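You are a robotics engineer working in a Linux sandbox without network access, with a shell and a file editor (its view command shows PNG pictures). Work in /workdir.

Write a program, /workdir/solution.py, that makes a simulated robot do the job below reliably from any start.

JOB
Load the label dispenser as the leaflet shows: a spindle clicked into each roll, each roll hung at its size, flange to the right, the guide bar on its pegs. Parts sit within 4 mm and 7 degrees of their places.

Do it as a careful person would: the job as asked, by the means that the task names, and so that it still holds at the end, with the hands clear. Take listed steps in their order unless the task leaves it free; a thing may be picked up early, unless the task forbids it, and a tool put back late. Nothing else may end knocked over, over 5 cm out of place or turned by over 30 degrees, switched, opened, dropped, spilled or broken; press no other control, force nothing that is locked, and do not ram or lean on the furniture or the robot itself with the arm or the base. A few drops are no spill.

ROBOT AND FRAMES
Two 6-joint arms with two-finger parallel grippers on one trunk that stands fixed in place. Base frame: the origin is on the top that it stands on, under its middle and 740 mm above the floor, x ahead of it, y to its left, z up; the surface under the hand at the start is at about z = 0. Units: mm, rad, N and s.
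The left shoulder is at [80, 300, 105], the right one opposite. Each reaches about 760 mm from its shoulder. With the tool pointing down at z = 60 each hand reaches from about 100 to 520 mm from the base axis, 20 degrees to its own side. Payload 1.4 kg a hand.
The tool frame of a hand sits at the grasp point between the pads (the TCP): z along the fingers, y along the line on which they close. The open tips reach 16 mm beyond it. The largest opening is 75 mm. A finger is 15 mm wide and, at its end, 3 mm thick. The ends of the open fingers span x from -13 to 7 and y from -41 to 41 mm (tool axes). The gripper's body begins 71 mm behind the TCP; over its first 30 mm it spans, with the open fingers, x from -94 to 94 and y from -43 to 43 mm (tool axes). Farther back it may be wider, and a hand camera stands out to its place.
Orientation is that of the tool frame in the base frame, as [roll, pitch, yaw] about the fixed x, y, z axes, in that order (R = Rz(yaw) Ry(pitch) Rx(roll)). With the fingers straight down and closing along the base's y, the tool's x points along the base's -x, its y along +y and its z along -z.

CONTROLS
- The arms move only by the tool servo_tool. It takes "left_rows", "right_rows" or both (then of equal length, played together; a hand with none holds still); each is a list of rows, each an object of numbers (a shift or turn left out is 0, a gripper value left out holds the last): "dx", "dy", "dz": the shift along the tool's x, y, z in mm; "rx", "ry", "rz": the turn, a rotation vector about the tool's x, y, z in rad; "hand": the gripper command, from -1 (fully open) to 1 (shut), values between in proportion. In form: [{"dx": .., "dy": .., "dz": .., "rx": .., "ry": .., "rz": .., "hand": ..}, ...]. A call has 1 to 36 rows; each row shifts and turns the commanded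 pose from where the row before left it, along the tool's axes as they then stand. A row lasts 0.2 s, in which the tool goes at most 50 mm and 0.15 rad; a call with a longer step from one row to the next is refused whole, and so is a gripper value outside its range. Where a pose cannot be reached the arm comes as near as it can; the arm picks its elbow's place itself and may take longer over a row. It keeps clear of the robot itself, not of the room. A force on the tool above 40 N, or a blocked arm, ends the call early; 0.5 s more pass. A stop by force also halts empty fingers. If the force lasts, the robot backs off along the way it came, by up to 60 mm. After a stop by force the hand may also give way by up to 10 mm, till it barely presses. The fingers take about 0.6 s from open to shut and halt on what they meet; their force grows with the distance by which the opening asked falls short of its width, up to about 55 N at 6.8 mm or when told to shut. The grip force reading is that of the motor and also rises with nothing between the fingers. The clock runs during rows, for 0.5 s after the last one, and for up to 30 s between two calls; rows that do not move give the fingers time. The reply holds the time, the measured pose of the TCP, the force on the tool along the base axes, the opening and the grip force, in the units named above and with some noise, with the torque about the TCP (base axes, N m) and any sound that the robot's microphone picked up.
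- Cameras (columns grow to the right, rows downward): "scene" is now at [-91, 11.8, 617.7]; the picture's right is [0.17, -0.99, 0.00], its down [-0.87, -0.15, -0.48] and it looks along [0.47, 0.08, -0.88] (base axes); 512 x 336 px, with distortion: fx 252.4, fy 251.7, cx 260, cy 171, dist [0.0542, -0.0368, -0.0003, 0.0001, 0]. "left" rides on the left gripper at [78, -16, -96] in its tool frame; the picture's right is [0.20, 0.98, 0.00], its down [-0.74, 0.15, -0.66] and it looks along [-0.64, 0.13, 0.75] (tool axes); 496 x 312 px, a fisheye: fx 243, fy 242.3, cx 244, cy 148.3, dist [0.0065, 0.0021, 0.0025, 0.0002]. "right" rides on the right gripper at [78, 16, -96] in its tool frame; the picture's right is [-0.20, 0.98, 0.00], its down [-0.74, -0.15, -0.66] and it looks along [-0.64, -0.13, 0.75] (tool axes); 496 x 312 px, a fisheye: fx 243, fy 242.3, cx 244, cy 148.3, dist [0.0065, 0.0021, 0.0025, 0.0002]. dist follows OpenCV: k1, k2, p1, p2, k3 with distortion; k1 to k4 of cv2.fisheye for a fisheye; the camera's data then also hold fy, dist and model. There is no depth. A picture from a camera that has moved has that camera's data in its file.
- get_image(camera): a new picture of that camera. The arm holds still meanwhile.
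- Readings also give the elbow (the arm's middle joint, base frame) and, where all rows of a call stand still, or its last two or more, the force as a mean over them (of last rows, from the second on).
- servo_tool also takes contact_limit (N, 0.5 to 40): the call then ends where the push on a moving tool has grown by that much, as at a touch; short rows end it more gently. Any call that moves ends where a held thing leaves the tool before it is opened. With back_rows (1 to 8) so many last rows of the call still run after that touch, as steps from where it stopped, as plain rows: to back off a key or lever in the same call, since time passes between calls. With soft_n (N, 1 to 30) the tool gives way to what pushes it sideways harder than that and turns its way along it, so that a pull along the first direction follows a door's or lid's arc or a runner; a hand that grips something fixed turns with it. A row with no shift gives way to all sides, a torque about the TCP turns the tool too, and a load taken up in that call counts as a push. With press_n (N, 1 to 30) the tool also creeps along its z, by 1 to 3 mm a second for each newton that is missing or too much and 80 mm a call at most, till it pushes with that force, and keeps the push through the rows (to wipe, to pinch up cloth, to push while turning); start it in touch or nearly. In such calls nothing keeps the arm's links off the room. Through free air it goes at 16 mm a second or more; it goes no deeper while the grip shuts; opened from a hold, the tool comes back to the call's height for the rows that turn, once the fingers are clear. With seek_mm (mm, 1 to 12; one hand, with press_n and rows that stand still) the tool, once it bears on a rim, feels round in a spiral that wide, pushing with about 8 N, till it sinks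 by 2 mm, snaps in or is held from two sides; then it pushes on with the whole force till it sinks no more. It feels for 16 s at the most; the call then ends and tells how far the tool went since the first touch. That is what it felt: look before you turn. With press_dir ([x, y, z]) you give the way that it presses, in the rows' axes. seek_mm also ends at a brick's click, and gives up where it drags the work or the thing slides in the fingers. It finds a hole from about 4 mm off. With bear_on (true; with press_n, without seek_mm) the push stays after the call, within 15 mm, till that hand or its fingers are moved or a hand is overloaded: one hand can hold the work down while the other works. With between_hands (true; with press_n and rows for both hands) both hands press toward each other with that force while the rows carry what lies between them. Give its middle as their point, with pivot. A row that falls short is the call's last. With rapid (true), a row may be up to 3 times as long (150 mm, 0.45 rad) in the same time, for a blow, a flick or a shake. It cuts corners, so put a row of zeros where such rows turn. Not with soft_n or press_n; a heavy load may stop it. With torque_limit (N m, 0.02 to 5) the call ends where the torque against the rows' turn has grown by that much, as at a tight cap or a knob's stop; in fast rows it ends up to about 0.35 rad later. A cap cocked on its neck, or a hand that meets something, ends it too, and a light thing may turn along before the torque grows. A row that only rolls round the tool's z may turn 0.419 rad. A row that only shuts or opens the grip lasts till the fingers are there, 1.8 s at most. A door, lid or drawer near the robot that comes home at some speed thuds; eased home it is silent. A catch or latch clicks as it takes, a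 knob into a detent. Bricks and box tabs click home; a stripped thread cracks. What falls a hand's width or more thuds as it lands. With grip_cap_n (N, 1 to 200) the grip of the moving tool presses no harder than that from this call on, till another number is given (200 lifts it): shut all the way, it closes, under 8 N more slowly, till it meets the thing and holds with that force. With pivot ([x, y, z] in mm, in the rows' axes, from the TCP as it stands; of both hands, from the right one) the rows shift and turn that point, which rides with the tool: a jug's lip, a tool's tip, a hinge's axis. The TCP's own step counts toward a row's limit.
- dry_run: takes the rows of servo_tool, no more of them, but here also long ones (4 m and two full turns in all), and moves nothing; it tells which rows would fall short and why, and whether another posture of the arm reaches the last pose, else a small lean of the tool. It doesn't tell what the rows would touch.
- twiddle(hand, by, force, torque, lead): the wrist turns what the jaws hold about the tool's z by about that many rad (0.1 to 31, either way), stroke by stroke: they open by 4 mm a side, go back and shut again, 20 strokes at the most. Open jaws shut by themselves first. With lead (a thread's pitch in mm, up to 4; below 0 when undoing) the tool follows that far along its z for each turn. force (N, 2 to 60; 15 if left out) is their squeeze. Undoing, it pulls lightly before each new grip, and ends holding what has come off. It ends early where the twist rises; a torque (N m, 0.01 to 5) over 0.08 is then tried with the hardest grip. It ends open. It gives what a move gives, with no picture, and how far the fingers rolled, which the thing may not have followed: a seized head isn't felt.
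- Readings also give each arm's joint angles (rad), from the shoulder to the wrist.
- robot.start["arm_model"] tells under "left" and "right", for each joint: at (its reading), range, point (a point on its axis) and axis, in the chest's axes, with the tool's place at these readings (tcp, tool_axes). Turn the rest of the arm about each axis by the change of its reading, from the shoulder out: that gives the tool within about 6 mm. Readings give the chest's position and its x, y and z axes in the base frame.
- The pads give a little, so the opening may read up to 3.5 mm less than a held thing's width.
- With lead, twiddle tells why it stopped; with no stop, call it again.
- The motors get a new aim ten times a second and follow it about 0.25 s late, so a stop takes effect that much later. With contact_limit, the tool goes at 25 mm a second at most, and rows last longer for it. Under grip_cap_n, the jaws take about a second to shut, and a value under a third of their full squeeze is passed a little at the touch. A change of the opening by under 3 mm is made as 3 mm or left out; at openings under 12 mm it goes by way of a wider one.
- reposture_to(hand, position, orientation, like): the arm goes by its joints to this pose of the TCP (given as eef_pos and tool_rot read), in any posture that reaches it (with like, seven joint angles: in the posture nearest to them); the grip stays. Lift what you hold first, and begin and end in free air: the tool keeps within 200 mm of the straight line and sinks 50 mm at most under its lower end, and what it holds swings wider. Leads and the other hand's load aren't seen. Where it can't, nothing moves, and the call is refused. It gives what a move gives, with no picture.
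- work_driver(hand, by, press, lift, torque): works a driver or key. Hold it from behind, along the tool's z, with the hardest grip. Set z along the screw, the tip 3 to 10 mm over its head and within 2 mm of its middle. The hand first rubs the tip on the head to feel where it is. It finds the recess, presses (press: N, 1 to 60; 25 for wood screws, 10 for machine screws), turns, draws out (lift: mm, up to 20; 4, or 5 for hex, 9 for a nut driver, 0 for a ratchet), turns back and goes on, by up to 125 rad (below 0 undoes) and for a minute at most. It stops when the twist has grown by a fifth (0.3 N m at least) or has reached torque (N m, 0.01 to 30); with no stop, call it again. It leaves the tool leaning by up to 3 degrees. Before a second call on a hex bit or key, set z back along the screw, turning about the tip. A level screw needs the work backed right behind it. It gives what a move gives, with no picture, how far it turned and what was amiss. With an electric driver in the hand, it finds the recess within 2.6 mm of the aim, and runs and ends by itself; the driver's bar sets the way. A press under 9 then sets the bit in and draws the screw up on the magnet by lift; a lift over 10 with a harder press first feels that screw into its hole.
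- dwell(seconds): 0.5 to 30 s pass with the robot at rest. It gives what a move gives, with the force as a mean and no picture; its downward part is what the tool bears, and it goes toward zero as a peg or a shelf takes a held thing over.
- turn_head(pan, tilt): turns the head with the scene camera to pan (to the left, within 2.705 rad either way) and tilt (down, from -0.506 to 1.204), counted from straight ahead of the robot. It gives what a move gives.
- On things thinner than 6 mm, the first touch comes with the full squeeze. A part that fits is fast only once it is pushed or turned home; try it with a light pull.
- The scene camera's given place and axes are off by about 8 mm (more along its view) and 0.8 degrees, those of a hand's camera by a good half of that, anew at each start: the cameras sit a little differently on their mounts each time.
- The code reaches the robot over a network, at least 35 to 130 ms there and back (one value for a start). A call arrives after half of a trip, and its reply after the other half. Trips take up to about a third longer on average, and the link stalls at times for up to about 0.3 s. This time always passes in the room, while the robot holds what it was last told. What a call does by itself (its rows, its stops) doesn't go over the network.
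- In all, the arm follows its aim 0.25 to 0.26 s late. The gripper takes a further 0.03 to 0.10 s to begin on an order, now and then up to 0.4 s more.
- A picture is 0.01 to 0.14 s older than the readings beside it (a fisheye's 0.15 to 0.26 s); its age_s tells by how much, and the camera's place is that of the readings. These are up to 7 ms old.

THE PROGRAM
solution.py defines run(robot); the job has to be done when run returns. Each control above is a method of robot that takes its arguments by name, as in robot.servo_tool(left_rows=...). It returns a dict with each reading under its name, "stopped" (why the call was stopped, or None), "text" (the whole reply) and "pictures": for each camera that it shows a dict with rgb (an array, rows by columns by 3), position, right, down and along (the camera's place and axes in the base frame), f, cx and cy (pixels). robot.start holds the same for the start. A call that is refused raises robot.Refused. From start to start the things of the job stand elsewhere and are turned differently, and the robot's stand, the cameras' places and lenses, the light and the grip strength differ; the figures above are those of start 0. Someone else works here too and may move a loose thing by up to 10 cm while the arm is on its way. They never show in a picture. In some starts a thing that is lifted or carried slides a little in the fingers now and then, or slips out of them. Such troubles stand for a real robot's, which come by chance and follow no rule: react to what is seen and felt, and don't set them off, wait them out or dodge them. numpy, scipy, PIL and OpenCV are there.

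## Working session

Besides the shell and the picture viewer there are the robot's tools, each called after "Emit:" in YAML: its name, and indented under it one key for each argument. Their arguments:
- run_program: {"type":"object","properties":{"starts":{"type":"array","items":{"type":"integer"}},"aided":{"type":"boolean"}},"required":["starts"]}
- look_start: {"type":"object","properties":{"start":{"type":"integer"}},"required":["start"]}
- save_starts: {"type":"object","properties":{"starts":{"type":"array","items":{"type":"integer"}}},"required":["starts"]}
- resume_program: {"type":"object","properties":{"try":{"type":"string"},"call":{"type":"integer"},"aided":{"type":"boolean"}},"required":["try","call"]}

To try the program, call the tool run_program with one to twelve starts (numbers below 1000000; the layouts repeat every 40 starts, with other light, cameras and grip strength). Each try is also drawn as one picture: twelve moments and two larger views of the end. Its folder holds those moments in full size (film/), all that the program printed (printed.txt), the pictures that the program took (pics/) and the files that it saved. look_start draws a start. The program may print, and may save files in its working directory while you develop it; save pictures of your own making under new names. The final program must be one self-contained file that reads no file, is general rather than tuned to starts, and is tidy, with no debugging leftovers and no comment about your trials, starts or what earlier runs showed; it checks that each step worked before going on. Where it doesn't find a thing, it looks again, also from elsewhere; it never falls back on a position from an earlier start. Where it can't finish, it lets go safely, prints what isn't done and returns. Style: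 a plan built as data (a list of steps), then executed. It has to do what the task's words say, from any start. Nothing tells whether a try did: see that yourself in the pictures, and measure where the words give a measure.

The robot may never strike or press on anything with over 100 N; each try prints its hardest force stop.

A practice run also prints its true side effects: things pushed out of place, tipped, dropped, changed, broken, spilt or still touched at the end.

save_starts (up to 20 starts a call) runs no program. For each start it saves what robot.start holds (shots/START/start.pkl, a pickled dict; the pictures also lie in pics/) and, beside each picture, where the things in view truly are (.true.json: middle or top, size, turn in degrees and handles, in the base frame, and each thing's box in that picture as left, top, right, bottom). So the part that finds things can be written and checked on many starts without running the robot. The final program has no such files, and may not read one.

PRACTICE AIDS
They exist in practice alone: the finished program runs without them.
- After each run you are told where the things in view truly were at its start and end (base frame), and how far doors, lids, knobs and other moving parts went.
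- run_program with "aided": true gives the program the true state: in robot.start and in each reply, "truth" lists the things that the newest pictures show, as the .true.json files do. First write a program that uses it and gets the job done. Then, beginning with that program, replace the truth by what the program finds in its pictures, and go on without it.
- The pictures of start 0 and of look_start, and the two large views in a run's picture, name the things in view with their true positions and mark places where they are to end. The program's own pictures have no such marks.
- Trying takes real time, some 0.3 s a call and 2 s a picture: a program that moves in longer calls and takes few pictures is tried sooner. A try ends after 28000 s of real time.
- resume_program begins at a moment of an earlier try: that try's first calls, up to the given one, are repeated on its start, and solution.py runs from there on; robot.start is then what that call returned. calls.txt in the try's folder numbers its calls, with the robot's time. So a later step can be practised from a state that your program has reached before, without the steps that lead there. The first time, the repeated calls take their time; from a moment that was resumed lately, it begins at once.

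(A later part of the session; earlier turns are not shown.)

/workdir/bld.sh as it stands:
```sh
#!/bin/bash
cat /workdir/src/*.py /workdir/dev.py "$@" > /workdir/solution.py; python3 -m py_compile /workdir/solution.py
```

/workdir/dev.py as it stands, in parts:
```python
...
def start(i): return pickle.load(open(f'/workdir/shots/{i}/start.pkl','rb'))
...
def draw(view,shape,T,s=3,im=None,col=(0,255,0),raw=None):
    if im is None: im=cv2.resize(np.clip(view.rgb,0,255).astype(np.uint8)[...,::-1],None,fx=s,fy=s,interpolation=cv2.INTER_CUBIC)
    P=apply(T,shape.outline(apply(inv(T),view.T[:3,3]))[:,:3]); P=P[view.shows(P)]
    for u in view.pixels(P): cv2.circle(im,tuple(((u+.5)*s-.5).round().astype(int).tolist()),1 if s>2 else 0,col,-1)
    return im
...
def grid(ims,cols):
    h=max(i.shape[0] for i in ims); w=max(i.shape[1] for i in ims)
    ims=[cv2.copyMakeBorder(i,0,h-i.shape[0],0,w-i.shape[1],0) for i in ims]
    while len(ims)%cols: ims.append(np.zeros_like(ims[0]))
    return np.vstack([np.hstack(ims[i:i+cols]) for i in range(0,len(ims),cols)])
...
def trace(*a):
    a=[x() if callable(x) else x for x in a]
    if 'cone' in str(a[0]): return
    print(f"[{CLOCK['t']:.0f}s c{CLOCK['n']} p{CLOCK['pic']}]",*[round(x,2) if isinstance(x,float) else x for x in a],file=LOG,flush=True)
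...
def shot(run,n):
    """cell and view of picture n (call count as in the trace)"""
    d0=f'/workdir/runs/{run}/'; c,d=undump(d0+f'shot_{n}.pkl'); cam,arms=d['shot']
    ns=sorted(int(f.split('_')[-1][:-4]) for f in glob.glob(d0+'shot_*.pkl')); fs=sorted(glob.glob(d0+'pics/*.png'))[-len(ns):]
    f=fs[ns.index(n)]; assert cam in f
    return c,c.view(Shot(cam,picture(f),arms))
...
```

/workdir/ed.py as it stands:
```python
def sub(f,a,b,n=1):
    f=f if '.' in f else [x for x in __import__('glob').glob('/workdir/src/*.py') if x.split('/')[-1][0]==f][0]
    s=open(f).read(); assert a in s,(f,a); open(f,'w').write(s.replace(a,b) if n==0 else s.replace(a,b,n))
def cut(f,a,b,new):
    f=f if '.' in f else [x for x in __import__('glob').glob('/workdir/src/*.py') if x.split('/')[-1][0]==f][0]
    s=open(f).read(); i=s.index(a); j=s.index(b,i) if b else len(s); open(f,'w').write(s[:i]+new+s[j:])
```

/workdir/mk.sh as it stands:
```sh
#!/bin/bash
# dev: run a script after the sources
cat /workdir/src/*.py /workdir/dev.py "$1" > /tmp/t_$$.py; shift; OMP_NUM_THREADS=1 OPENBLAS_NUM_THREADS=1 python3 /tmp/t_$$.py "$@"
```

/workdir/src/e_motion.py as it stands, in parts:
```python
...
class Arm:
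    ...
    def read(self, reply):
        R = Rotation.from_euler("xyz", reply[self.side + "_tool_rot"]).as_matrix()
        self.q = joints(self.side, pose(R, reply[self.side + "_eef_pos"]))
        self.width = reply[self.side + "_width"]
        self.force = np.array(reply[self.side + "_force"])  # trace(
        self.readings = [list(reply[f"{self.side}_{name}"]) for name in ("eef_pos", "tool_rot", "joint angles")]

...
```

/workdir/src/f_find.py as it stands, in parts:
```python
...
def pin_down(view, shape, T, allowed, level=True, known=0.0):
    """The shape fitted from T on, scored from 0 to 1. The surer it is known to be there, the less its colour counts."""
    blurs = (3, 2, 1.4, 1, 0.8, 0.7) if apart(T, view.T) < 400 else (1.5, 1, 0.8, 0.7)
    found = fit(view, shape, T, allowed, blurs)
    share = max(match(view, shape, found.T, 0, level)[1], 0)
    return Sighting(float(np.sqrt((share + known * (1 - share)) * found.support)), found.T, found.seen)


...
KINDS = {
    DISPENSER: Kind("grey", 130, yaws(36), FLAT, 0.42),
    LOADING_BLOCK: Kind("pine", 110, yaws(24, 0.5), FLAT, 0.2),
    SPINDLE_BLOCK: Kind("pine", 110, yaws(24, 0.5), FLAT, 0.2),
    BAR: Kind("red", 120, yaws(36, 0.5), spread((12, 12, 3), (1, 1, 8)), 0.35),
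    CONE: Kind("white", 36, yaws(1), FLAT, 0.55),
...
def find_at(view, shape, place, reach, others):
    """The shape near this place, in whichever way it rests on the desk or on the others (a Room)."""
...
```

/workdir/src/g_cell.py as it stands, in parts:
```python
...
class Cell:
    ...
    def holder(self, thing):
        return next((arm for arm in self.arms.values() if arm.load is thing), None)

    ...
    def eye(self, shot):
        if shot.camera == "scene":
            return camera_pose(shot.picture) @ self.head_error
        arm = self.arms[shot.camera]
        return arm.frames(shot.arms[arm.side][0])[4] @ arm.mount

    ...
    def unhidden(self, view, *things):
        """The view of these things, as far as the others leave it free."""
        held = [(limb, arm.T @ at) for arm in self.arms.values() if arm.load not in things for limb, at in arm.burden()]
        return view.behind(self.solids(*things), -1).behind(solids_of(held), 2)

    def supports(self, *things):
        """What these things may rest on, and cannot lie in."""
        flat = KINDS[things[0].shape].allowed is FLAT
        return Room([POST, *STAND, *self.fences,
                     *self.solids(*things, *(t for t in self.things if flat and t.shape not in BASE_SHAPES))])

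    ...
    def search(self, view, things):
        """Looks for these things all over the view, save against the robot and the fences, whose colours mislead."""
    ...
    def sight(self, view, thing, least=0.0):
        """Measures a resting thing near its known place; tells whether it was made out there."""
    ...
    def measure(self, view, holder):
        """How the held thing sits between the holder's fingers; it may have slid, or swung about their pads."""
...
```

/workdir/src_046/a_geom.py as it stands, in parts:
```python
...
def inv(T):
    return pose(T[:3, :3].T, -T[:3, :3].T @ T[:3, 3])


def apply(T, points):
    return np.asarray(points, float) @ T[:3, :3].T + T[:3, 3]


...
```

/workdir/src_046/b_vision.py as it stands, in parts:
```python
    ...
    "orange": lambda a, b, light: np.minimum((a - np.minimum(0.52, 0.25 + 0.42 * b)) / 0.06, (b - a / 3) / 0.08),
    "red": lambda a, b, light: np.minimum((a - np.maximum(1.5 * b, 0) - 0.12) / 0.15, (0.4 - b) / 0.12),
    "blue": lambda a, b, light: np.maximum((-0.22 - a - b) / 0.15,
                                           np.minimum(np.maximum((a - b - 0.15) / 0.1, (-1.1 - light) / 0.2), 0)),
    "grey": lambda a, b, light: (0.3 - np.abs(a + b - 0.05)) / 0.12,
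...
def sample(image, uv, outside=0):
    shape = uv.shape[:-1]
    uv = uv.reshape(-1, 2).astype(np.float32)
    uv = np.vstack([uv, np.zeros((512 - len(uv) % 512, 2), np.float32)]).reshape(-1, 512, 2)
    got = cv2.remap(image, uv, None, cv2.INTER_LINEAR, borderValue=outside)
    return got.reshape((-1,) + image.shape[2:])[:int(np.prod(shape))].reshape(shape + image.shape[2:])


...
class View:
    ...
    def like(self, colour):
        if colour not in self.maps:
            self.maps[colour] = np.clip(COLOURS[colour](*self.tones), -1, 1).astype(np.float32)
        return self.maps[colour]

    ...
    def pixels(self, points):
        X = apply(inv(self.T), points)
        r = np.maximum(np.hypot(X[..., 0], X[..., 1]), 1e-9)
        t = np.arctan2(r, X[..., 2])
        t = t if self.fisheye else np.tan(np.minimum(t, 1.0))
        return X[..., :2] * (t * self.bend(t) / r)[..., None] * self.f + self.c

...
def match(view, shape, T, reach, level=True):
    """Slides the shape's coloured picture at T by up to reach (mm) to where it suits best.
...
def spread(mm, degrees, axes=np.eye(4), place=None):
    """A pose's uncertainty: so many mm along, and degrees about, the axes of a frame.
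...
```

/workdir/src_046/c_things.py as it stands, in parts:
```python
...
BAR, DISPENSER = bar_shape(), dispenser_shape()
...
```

```bash
cd /workdir && cat src/f_find.py
```

```text
# ---------------------------------------------------------------- finding things in a picture

CELL = 4.0
GROUND = np.moveaxis(np.mgrid[-60:760:CELL, -700:760:CELL, 0:1][..., 0], 0, -1)
LEAFLET_LEAN, LEAFLET_HEIGHT = 0.5, 275.0
POST = Drum(50, 0, 40, 560)
STAND = [Drum(52, 0, 50, 28), box((-250, 0), (-45, 45), (0, 32)), *PLATES.values()]
DESK = box((-900, 1200), (-1200, 1200), (-100, 0))
Sighting = namedtuple("Sighting", "score T seen")


def fences(view):
    """Solids for what bounds the desk: the leaning leaflets, the back wall and the wall on the left."""
    wood = ndimage.binary_opening((sample(view.like("desk"), view.pixels(GROUND)) > 0) & view.shows(GROUND))
    parts = ndimage.label(wood)[0]
    wood = (np.bincount(parts.ravel()) > 1500)[parts] & wood
    xs, ys = GROUND[:, 0, 0], GROUND[0, :, 1]
    foot = ndimage.grey_closing(np.maximum((wood * xs[:, None]).max(0), 400), int(110 / CELL))
    wall = np.percentile((wood * ys).max(1)[(xs > 220) & (xs < 600)], 70)
    solids = [box((foot.max() + 5, 1200), (-900, 900), (0, 900)), box((-400, 900), (wall, wall + 300), (0, 900))]
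    for k in range(0, len(ys) - 6, 6):
        x = foot[k:k + 7].min()
        if x < foot.max() - 40 and ys[k] < wall - 30:
            solids.append(Solid([(x + d, y, z) for y in ys[[k, k + 6]] for d, z in (
                (0, 0), (LEAFLET_LEAN * LEAFLET_HEIGHT, LEAFLET_HEIGHT), (300, LEAFLET_HEIGHT), (300, 0))]))
    return solids


def spots(view, colour, size, count):
    """Places over the desk where the colour stands out in a patch of about this size."""
    level = GROUND + (0, 0, BLOCK_HEIGHT + 4)
    like = sample(view.may_be(colour), view.pixels(level)).clip(0) * view.shows(level) * (level[..., 0] < 600)
    like = ndimage.gaussian_filter(like, size / CELL / 4) - ndimage.gaussian_filter(like, size / CELL / 2)
    peaks = (like == ndimage.maximum_filter(like, int(size / CELL))) & (like > 0.04)
    return level[peaks][np.argsort(-like[peaks])][:count]


def resting(shape, place, R, level=0.0):
    """The pose at this place in which the shape, turned by R, touches the level."""
    return pose(R, (place[0], place[1], level - (shape.corners @ R[2]).min()))


def leans(*tilts):
    """Turns that lean z by so many degrees, in so many directions."""
    return [frame((0, 0, 0), heading(a, tilt * DEG))[:3, :3] for tilt, n in tilts for a in around(n)]


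def yaws(n, part=1.0):
    return [turn(a * part * EZ)[:3, :3] for a in around(n)]


FLAT = spread((12, 12, 1.2), (0.4, 0.4, 8))
LOOSE = spread((8, 8, 5), 10)
SEEN_BEFORE, HELD = 0.3, 0.42       # how surely such a thing is known to be there


def pin_down(view, shape, T, allowed, level=True, known=0.0):
    """The shape fitted from T on, scored from 0 to 1. The surer it is known to be there, the less its colour counts."""
    blurs = (3, 2, 1.4, 1, 0.8, 0.7) if apart(T, view.T) < 400 else (1.5, 1, 0.8, 0.7)
    found = fit(view, shape, T, allowed, blurs)
    share = max(match(view, shape, found.T, 0, level)[1], 0)
    return Sighting(float(np.sqrt((share + known * (1 - share)) * found.support)), found.T, found.seen)


# The ways in which things rest: the tilt of the axis in degrees, and the height of the middle.
RESTS = {SPINDLE: [(67, 14.7), (0, 28), (0, 30)], BAR: [(0, 6), (0, PEG[2] + 6)],
         **{shape: [(0, 10), (0, 28), (90, 28)] for shape in ROLLS.values()},
         **{shape: [(0, 28), (90, SLOT_HEIGHT), (90, 28)] for shape in (*TOPPED.values(), *LOADED.values())}}


def steadied(view, shape, sighting, known):
    """The sighting, held to a known way of resting if that suits the picture as well."""
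    eye, place, axis = view.T[:3, 3], sighting.T[:3, 3], sighting.T[:3, 2]
    for tilt, height in sorted(RESTS.get(shape, ()), key=lambda rest: abs(rest[1] - place[2])):
        if abs(angle_between(axis, EZ) / DEG - tilt) < 17 and abs(place[2] - height) < 8:
            way = np.arctan2(axis[1], axis[0])
            T = frame(place + (place - eye) * (height - place[2]) / (place[2] - eye[2]), heading(way, tilt * DEG),
                      sighting.T[:3, 1])
            held = pin_down(view, shape, T, spread((6, 6, 1), (15 / shape.radius, 15 / shape.radius, 8)), known=known)
            if held.score > sighting.score - 0.06:
                return held
    return sighting


Kind = namedtuple("Kind", "colour size turns allowed least")
KINDS = {
    DISPENSER: Kind("grey", 130, yaws(36), FLAT, 0.42),
    LOADING_BLOCK: Kind("pine", 110, yaws(24, 0.5), FLAT, 0.2),
    SPINDLE_BLOCK: Kind("pine", 110, yaws(24, 0.5), FLAT, 0.2),
    BAR: Kind("red", 120, yaws(36, 0.5), spread((12, 12, 3), (1, 1, 8)), 0.35),
    CONE: Kind("white", 36, yaws(1), FLAT, 0.55),
    DISH: Kind("grey", 56, yaws(1), FLAT, 0.6),
    SPINDLE: Kind("orange", 36, leans((0, 1), (67, 16), (135, 8)), LOOSE, 0.4),
    **{shape: Kind(colour, 56, leans((0, 1), (20, 6), (36, 10), (62, 10), (90, 12)), LOOSE, 0.45)
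       for colour, shape in ROLLS.items()},
    **{shape: Kind(colour, 56, leans((0, 1)), LOOSE, 0.45) for colour, shape in TOPPED.items()},
    **{shape: Kind(colour, 56, leans((0, 1), (35, 10), (90, 16), (145, 10)), LOOSE, 0.45)
       for colour, shape in LOADED.items()},
}


def find_at(view, shape, place, reach, others):
    """The shape near this place, in whichever way it rests on the desk or on the others (a Room)."""
    kind, guesses = KINDS[shape], []
    for R in kind.turns:
        start = resting(shape, place, R)
        guesses.append(match(view, shape, start, reach))
        if kind.allowed is not FLAT and R[2, 2] > 0.99:
            guesses.append(match(view, shape, shift(0, 0, 2.5 if shape is SPINDLE else BLOCK_HEIGHT) @ start, reach))
    sightings = [Sighting(0.0, start, 0.0)]
    for _, share, T in sorted(guesses, key=lambda guess: -guess[0]):
        if share > 0.1 and len(sightings) < 5 and credible(shape, T, others):
            sightings.append(pin_down(view, shape, match(view, shape, T, 4)[2], kind.allowed))
    return max((s._replace(score=s.score * min(1, s.seen / 0.6)) for s in sightings), key=lambda s: s.score)


def credible(shape, T, others):
    """Whether the shape at T lies neither deep in one of the others nor in the air."""
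    flat = KINDS[shape].allowed is FLAT
    middle = np.array([[*T[:2, 3], 4 if flat else T[2, 3]]])
    buried = min(s.distance(middle)[0] for s in others.solids) <= 0
    if flat or (buried and shape is BAR):
        return not buried
    standing = T[2, 2] > 0.97 and "orange" in shape.colours
    limbs = limbs_of(shape)
    room = others.clearance([(limb, T) for limb in (limbs[:2] if standing else limbs)], 25, -99)
    return room > -7 and (room < 8 + 14 * standing or apply(T, shape.corners)[:, 2].min() < 1)
```

```bash
cd /workdir && sed -n 80,100p dev.py; cat > /tmp/a.py <<'EOF'
ims=[]
for n in (523,):
    c,v=shot('049_start87',n); b=c['guide bar']; start=b.T.copy()
    u=c.unhidden(v,b)
    st=[start, match(u,BAR,start,14)[2]]
    for T in st:
        s=pin_down(u,BAR,T,KINDS[BAR].allowed); print('pin',T[:3,3],s.score,s.T[:3,3],s.seen)
    r=find_at(u,BAR,start[:3,3],90,c.supports(b)); print('rival',r.score,r.T[:3,3])
    for T in (start, match(u,BAR,start,14,False)[2]):
        s=pin_down(u,BAR,T,spread(2,30/BAR.radius)); print('kept',T[:3,3],s.score,s.T[:3,3],s.seen)
    im=draw(u,BAR,start,3); c.sight(v,b); print(b.T[:3,3])
    im=draw(u,BAR,b.T,3,im,(255,0,0)); ims.append(im)
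cv2.imwrite('v/a.png',grid(ims,1))
EOF
./mk.sh /tmp/a.py
```

```text
    d0=f'/workdir/runs/{run}/'; c,d=undump(d0+f'shot_{n}.pkl'); cam,arms=d['shot']
    ns=sorted(int(f.split('_')[-1][:-4]) for f in glob.glob(d0+'shot_*.pkl')); fs=sorted(glob.glob(d0+'pics/*.png'))[-len(ns):]
    f=fs[ns.index(n)]; assert cam in f
    return c,c.view(Shot(cam,picture(f),arms))
def plot(ys,lim,w=260,h=170):
    im=np.full((h,w,3),255,np.uint8)
    for g in (-.5,0,.5): y=int(h/2-g*h/2); cv2.line(im,(0,y),(w,y),(200,200,200),1)
    for y,col in zip(ys,((200,0,0),(0,0,0),(0,0,220))):
        P=np.c_[np.linspace(4,w-4,len(y)),h/2-np.clip(np.array(y)/lim,-1,1)*h/2].astype(np.int32); cv2.polylines(im,[P],False,col,1,cv2.LINE_AA)
        if col[0]:
            for p in P: cv2.circle(im,tuple(p.tolist()),2,col,-1)
    cv2.rectangle(im,(0,0),(w-1,h-1),(0,0,0)); return im
def show(run,n,names,s=2,box=None):
    c,v=shot(run,n); im=None
    for name,col in zip(names,((0,255,0),(0,0,255),(255,0,255))):
        t=c[name] if name!='s' else min((t for t in c.things if t.shape is SPINDLE and t.T is not None),key=lambda t:(not c.holder(t),apart(t.T,c['white roll'].T))); a=c.holder(t)
        if a: c.measure(v,a); T=a.T@a.grip.T
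        else: c.sight(v,t); T=t.T
        im=draw(c.unhidden(v,t),t.shape,T,s,im,col)
    u=v.pixels(T[:3,3]).astype(int); u=np.clip(u,(100,80),v.size-(100,80))
    return im[(u[1]-80)*s:(u[1]+80)*s,(u[0]-100)*s:(u[0]+100)*s]
pin [168.03  33.39   6.04] 0.7533766777503982 [168.48  32.65   4.81] 0.8283261802575107
pin [163.93  14.56   6.04] 0.8067441756262226 [164.9   18.58   3.13] 0.8111587982832618
rival 0.7557332308788154 [168.33  31.78   4.35]
kept [168.03  33.39   6.04] 0.7442955031556928 [168.65  33.51   5.21] 0.8283261802575107
kept [167.25  30.74  12.66] 0.7147123327122951 [166.13  30.41  14.29] 0.721030042918455
[0s c0 p0]   sight guide bar 0.81 [164.9   18.58   3.13] 1 
[164.9   18.58   3.13]
```

View /workdir/v/a.png

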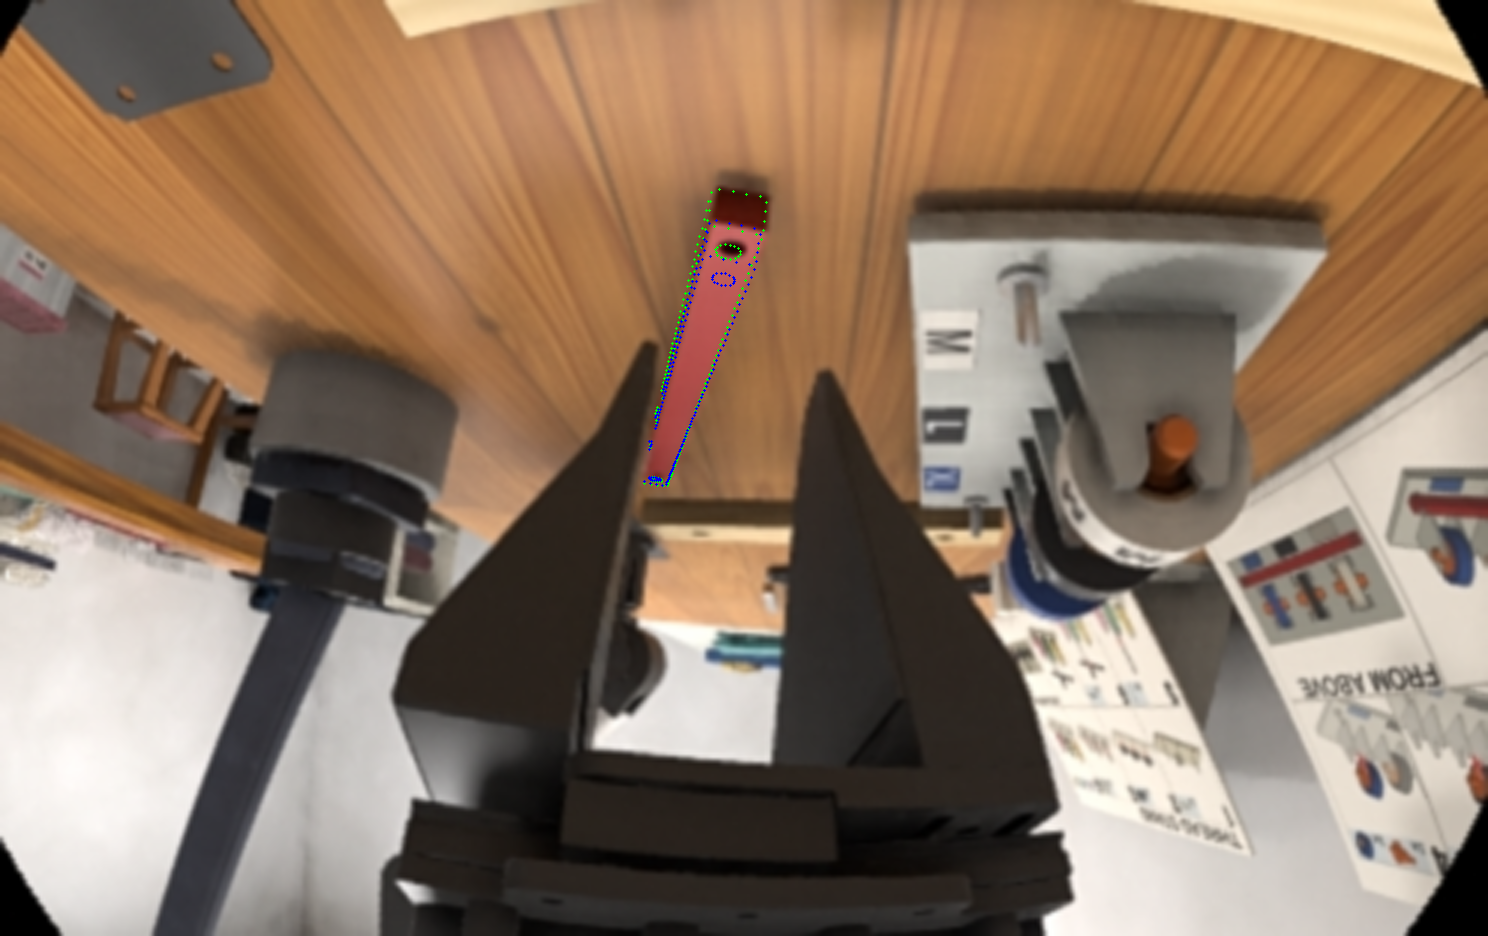

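```bash
cd /workdir && cat > /tmp/a.py <<'EOF'
c,v=shot('049_start87',523)
for name,(u,w) in dict(end=(246,69),end2=(243,67),top=(236,110),shadow=(246,59),wood=(270,60),orange=(392,146),orange_dark=(386,158),wood_sh=(370,66)).items():
    print(name,v.rgb[w,u],v.tones[:,w,u],v.like('red')[w,u],v.like('orange')[w,u])
# all hover pictures at the bar: tones of the end face that faces the camera
import re
for run in sorted(glob.glob('runs/04[789]_*')):
    L=open(run+'/trace.txt').read().split('\n') if os.path.exists(run+'/trace.txt') else []
    for i,l in enumerate(L):
        if 'guide bar take' in l and 'sight guide bar' in L[i+1]:
            n=int(re.search(r' p(\d+)',L[i+1]).group(1))
            try: c,v=shot(run[5:],n)
            except Exception as e: print(run,e); break
            T=c['guide bar'].T; eye=apply(inv(T),v.T[:3,3])
            e=re.search(r'err (\[.*\])',L[i+1]); 
            if abs(eye[0])>125:
                p=apply(T,np.array([[np.sign(eye[0])*118,0,0.]])); uv=v.pixels(p)
                print(run[5:],n,eye.round(),[round(float(sample(t,uv)[0]),2) for t in v.tones],sample(v.like('red'),uv), e and e.group(1))
            else: print(run[5:],n,eye.round(),e and e.group(1))
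            break
EOF
./mk.sh /tmp/a.py
```

```text
end [73.69 19.11  9.61] [ 1.11  0.44 -1.22] -0.35732844 0.92996573
end2 [68.05 16.28  7.03] [ 1.14  0.49 -1.33] -0.75979096 1.0
top [185.94  84.97  81.69] [0.74 0.05 0.01] 1.0 -1.0
shadow [97.78 69.67 51.46] [ 0.31  0.28 -0.17] -1.0 -0.93092793
wood [177.42 124.53  83.93] [0.34 0.38 0.37] -1.0 -1.0
orange [141.82  68.69  27.86] [ 0.67  0.77 -0.18] -1.0 1.0
orange_dark [54.63 24.31  8.47] [ 0.66  0.69 -1.05] -1.0 1.0
wood_sh [63.23 43.39 28.07] [ 0.33  0.37 -0.58] -1.0 -1.0
047_start204 527 [128. -15. 197.] [0.91, 0.04, -0.42] [1.] [-0.8  1.8 -0.7]
047_start212 532 [-62. -13. 181.] [-0.6  0.1  0.1]
047_start223 538 [-24.  22. 181.] [-36.9 -89.1   0.7]
047_start258 532 [-31.  22. 168.] [ 0.3  0.8 -0.5]
047_start61 466 [-37.  20. 167.] [0.7 0.8 0. ]
047_start73 511 [ 37.  17. 167.] [-1.   0.1  0.7]
047_start80 590 [-267.   15.  111.] [1.12, 0.38, -1.33] [0.2] [-3.8 -0.7 -1. ]
047_start93 513 [148.  17. 110.] [0.0, 0.0, 0.0] [0.] [-0.5  0.5 -1.3]
048_start62 511 [-34.  13. 167.] [-2.9  0.9 -0.3]
048_start63 567 [-28.  15. 175.] [-0.6  0.6 -0.1]
048_start64 549 [-30.  17. 175.] [ 0.7 -0.7 -0.4]
048_start65 492 [-31.  14. 173.] [ 0.9 -1.2 -0.5]
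048_start67 510 [ 30.  11. 167.] [-3.  -1.5  0.1]
048_start68 504 [ 37.  17. 164.] [-0.8 -1.3 -0. ]
048_start69 535 [-262.   14.  110.] [1.18, 0.33, -1.48] [0.6] [-3.4 -0.8 -0.5]
048_start70 578 [-263.   18.  109.] [1.07, 0.47, -1.52] [-0.57] [-3.3  0.7 -1.1]
048_start71 546 [-268.   18.  114.] [1.22, 0.34, -1.29] [0.53] [-1.2  0.7 -2.6]
048_start72 589 [-31.  17. 169.] [-2.1  0.9 -0.1]
048_start85 558 [-259.   18.  108.] [1.14, 0.25, -1.14] [0.99] [-3.7  3.1  3.1]
049_start74 504 [-34.  16. 168.] [-1.4 -0.4  0.3]
049_start75 590 [-183.   19.  176.] [0.97, 0.15, -0.74] [1.] [0.  0.9 1.2]
049_start77 518 [ 30.  20. 169.] [-3.3 -0.9 -0.3]
049_start78 637 [ 31.  17. 165.] [-0.6  1.4  0.1]
049_start79 526 [ 61. -13. 185.] [-1.1  2.  -0.3]
049_start81 523 [-28.  19. 168.] [-2.3  2.8 -0.2]
049_start82 552 [ 35. -15. 168.] [ 1.   0.8 -0.4]
049_start83 513 [-98. -12. 185.] [ 1.3  0.8 -0.6]
049_start84 558 [-39.  20. 166.] [-3.   1.4 -0.2]
049_start86 543 [-267.   21.  106.] [1.06, 0.32, -1.34] [0.65] [-1.8 -2.6 -0.9]
049_start87 523 [262.  17. 113.] [1.1, 0.43, -1.18] [-0.22] [ -4.1 -14.4  -2.9]
```

```bash
cd /workdir && cat > /tmp/a.py <<'EOF'
for run,n in (('047_start80',590),('048_start69',535),('048_start70',578),('048_start71',546),('048_start85',558),('049_start86',543),('049_start87',523),('049_start87',526),('049_start87',535),('049_start87',727),('049_start87',739)):
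    c,v=shot(run,n); b=c['guide bar']; print(run,n,b.T[:3,3],end=' ')
    if c.holder(b): c.measure(v,c.holder(b))
    else: c.sight(v,b)
EOF
./mk.sh /tmp/a.py; cat > /tmp/e.py <<'EOF'
from ed import *
sub('b','''    "red": lambda a, b, light: np.minimum((a - np.maximum(1.5 * b, 0) - 0.12) / 0.15, (0.4 - b) / 0.12),
''','''    "red": lambda a, b, light: np.minimum((a - np.maximum(1.5 * b, 0) - 0.12) / 0.15,
                                          (np.maximum(0.4, a - 0.5) - b) / 0.12),
''')
EOF
PYTHONPATH=/workdir python3 /tmp/e.py; ./mk.sh /tmp/a.py
```

```text
047_start80 590 [153.48  68.05   6.01] [0s c0 p0]   sight guide bar 0.77 [152.19  66.26   5.03] 0 
048_start69 535 [150.76  29.67   6.03] [0s c0 p0]   sight guide bar 0.81 [149.6   29.19   5.54] 0 
048_start70 578 [160.15  31.48   6.04] [0s c0 p0]   sight guide bar 0.75 [158.7   30.65   4.86] 0 
048_start71 546 [175.91 -65.49   5.89] [0s c0 p0]   sight guide bar 0.76 [176.78 -66.33   3.44] 0 
048_start85 558 [93.87 61.78  6.03] [0s c0 p0]   sight guide bar 0.85 [90.32 62.1   9.11] 1 
049_start86 543 [153.11  50.04   6.05] [0s c0 p0]   sight guide bar 0.76 [151.2   49.42   5.05] 0 
049_start87 523 [168.03  33.39   6.04] [0s c0 p0]   sight guide bar 0.81 [164.9   18.58   3.13] 1 
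049_start87 526 [164.9   18.58   3.13] [0s c0 p0]   sight guide bar 0.83 [164.7   19.32   2.59] 1 
049_start87 535 [164.7   19.32   2.59] [0s c0 p0]   in hand 0.89 [ 3.03  2.53  1.33  0.11 -1.11 -0.41] 
049_start87 727 [426.34 423.96   5.92] [0s c0 p0]   sight guide bar 0.79 [427.89 421.39  10.89] 0 
049_start87 739 [427.96 421.27  10.95] [0s c0 p0]   in hand 0.84 [ 1.01 -0.71  2.43 -0.02  0.88  0.29] 
047_start80 590 [153.48  68.05   6.01] [0s c0 p0]   sight guide bar 0.85 [152.15  66.43   4.83] 0 
048_start69 535 [150.76  29.67   6.03] [0s c0 p0]   sight guide bar 0.83 [149.6   29.19   5.54] 0 
048_start70 578 [160.15  31.48   6.04] [0s c0 p0]   sight guide bar 0.82 [158.72  30.74   4.72] 0 
048_start71 546 [175.91 -65.49   5.89] [0s c0 p0]   sight guide bar 0.81 [176.91 -66.08   2.98] 0 
048_start85 558 [93.87 61.78  6.03] [0s c0 p0]   sight guide bar 0.86 [90.32 62.1   9.11] 1 
049_start86 543 [153.11  50.04   6.05] [0s c0 p0]   sight guide bar 0.81 [151.19  49.52   4.88] 0 
049_start87 523 [168.03  33.39   6.04] [0s c0 p0]   sight guide bar 0.82 [168.67  33.48   5.17] 0 
049_start87 526 [164.9   18.58   3.13] [0s c0 p0]   sight guide bar 0.81 [165.95  21.54  -0.71] 1 
049_start87 535 [164.7   19.32   2.59] [0s c0 p0]   in hand 0.89 [ 3.03  2.53  1.33  0.11 -1.11 -0.41] 
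049_start87 727 [426.34 423.96   5.92] [0s c0 p0]   sight guide bar 0.83 [427.89 421.39  10.89] 0 
049_start87 739 [427.96 421.27  10.95] [0s c0 p0]   in hand 0.86 [ 1.01 -0.71  2.43 -0.02  0.88  0.29] 
```

```bash
cd /workdir && ./bld.sh e.py && tail -12 solution.py
```

```text
    for name,col in zip(names,((0,255,0),(0,0,255),(255,0,255))):
        t=c[name] if name!='s' else min((t for t in c.things if t.shape is SPINDLE and t.T is not None),key=lambda t:(not c.holder(t),apart(t.T,c['white roll'].T))); a=c.holder(t)
        if a: c.measure(v,a); T=a.T@a.grip.T
        else: c.sight(v,t); T=t.T
        im=draw(c.unhidden(v,t),t.shape,T,s,im,col)
    u=v.pixels(T[:3,3]).astype(int); u=np.clip(u,(100,80),v.size-(100,80))
    return im[(u[1]-80)*s:(u[1]+80)*s,(u[0]-100)*s:(u[0]+100)*s]
_run=run
def run(robot):
    global LOG,MOST_TROUBLES
    LOG=open('trace.txt','w'); MOST_TROUBLES=5
    _run(Counted(robot))
```

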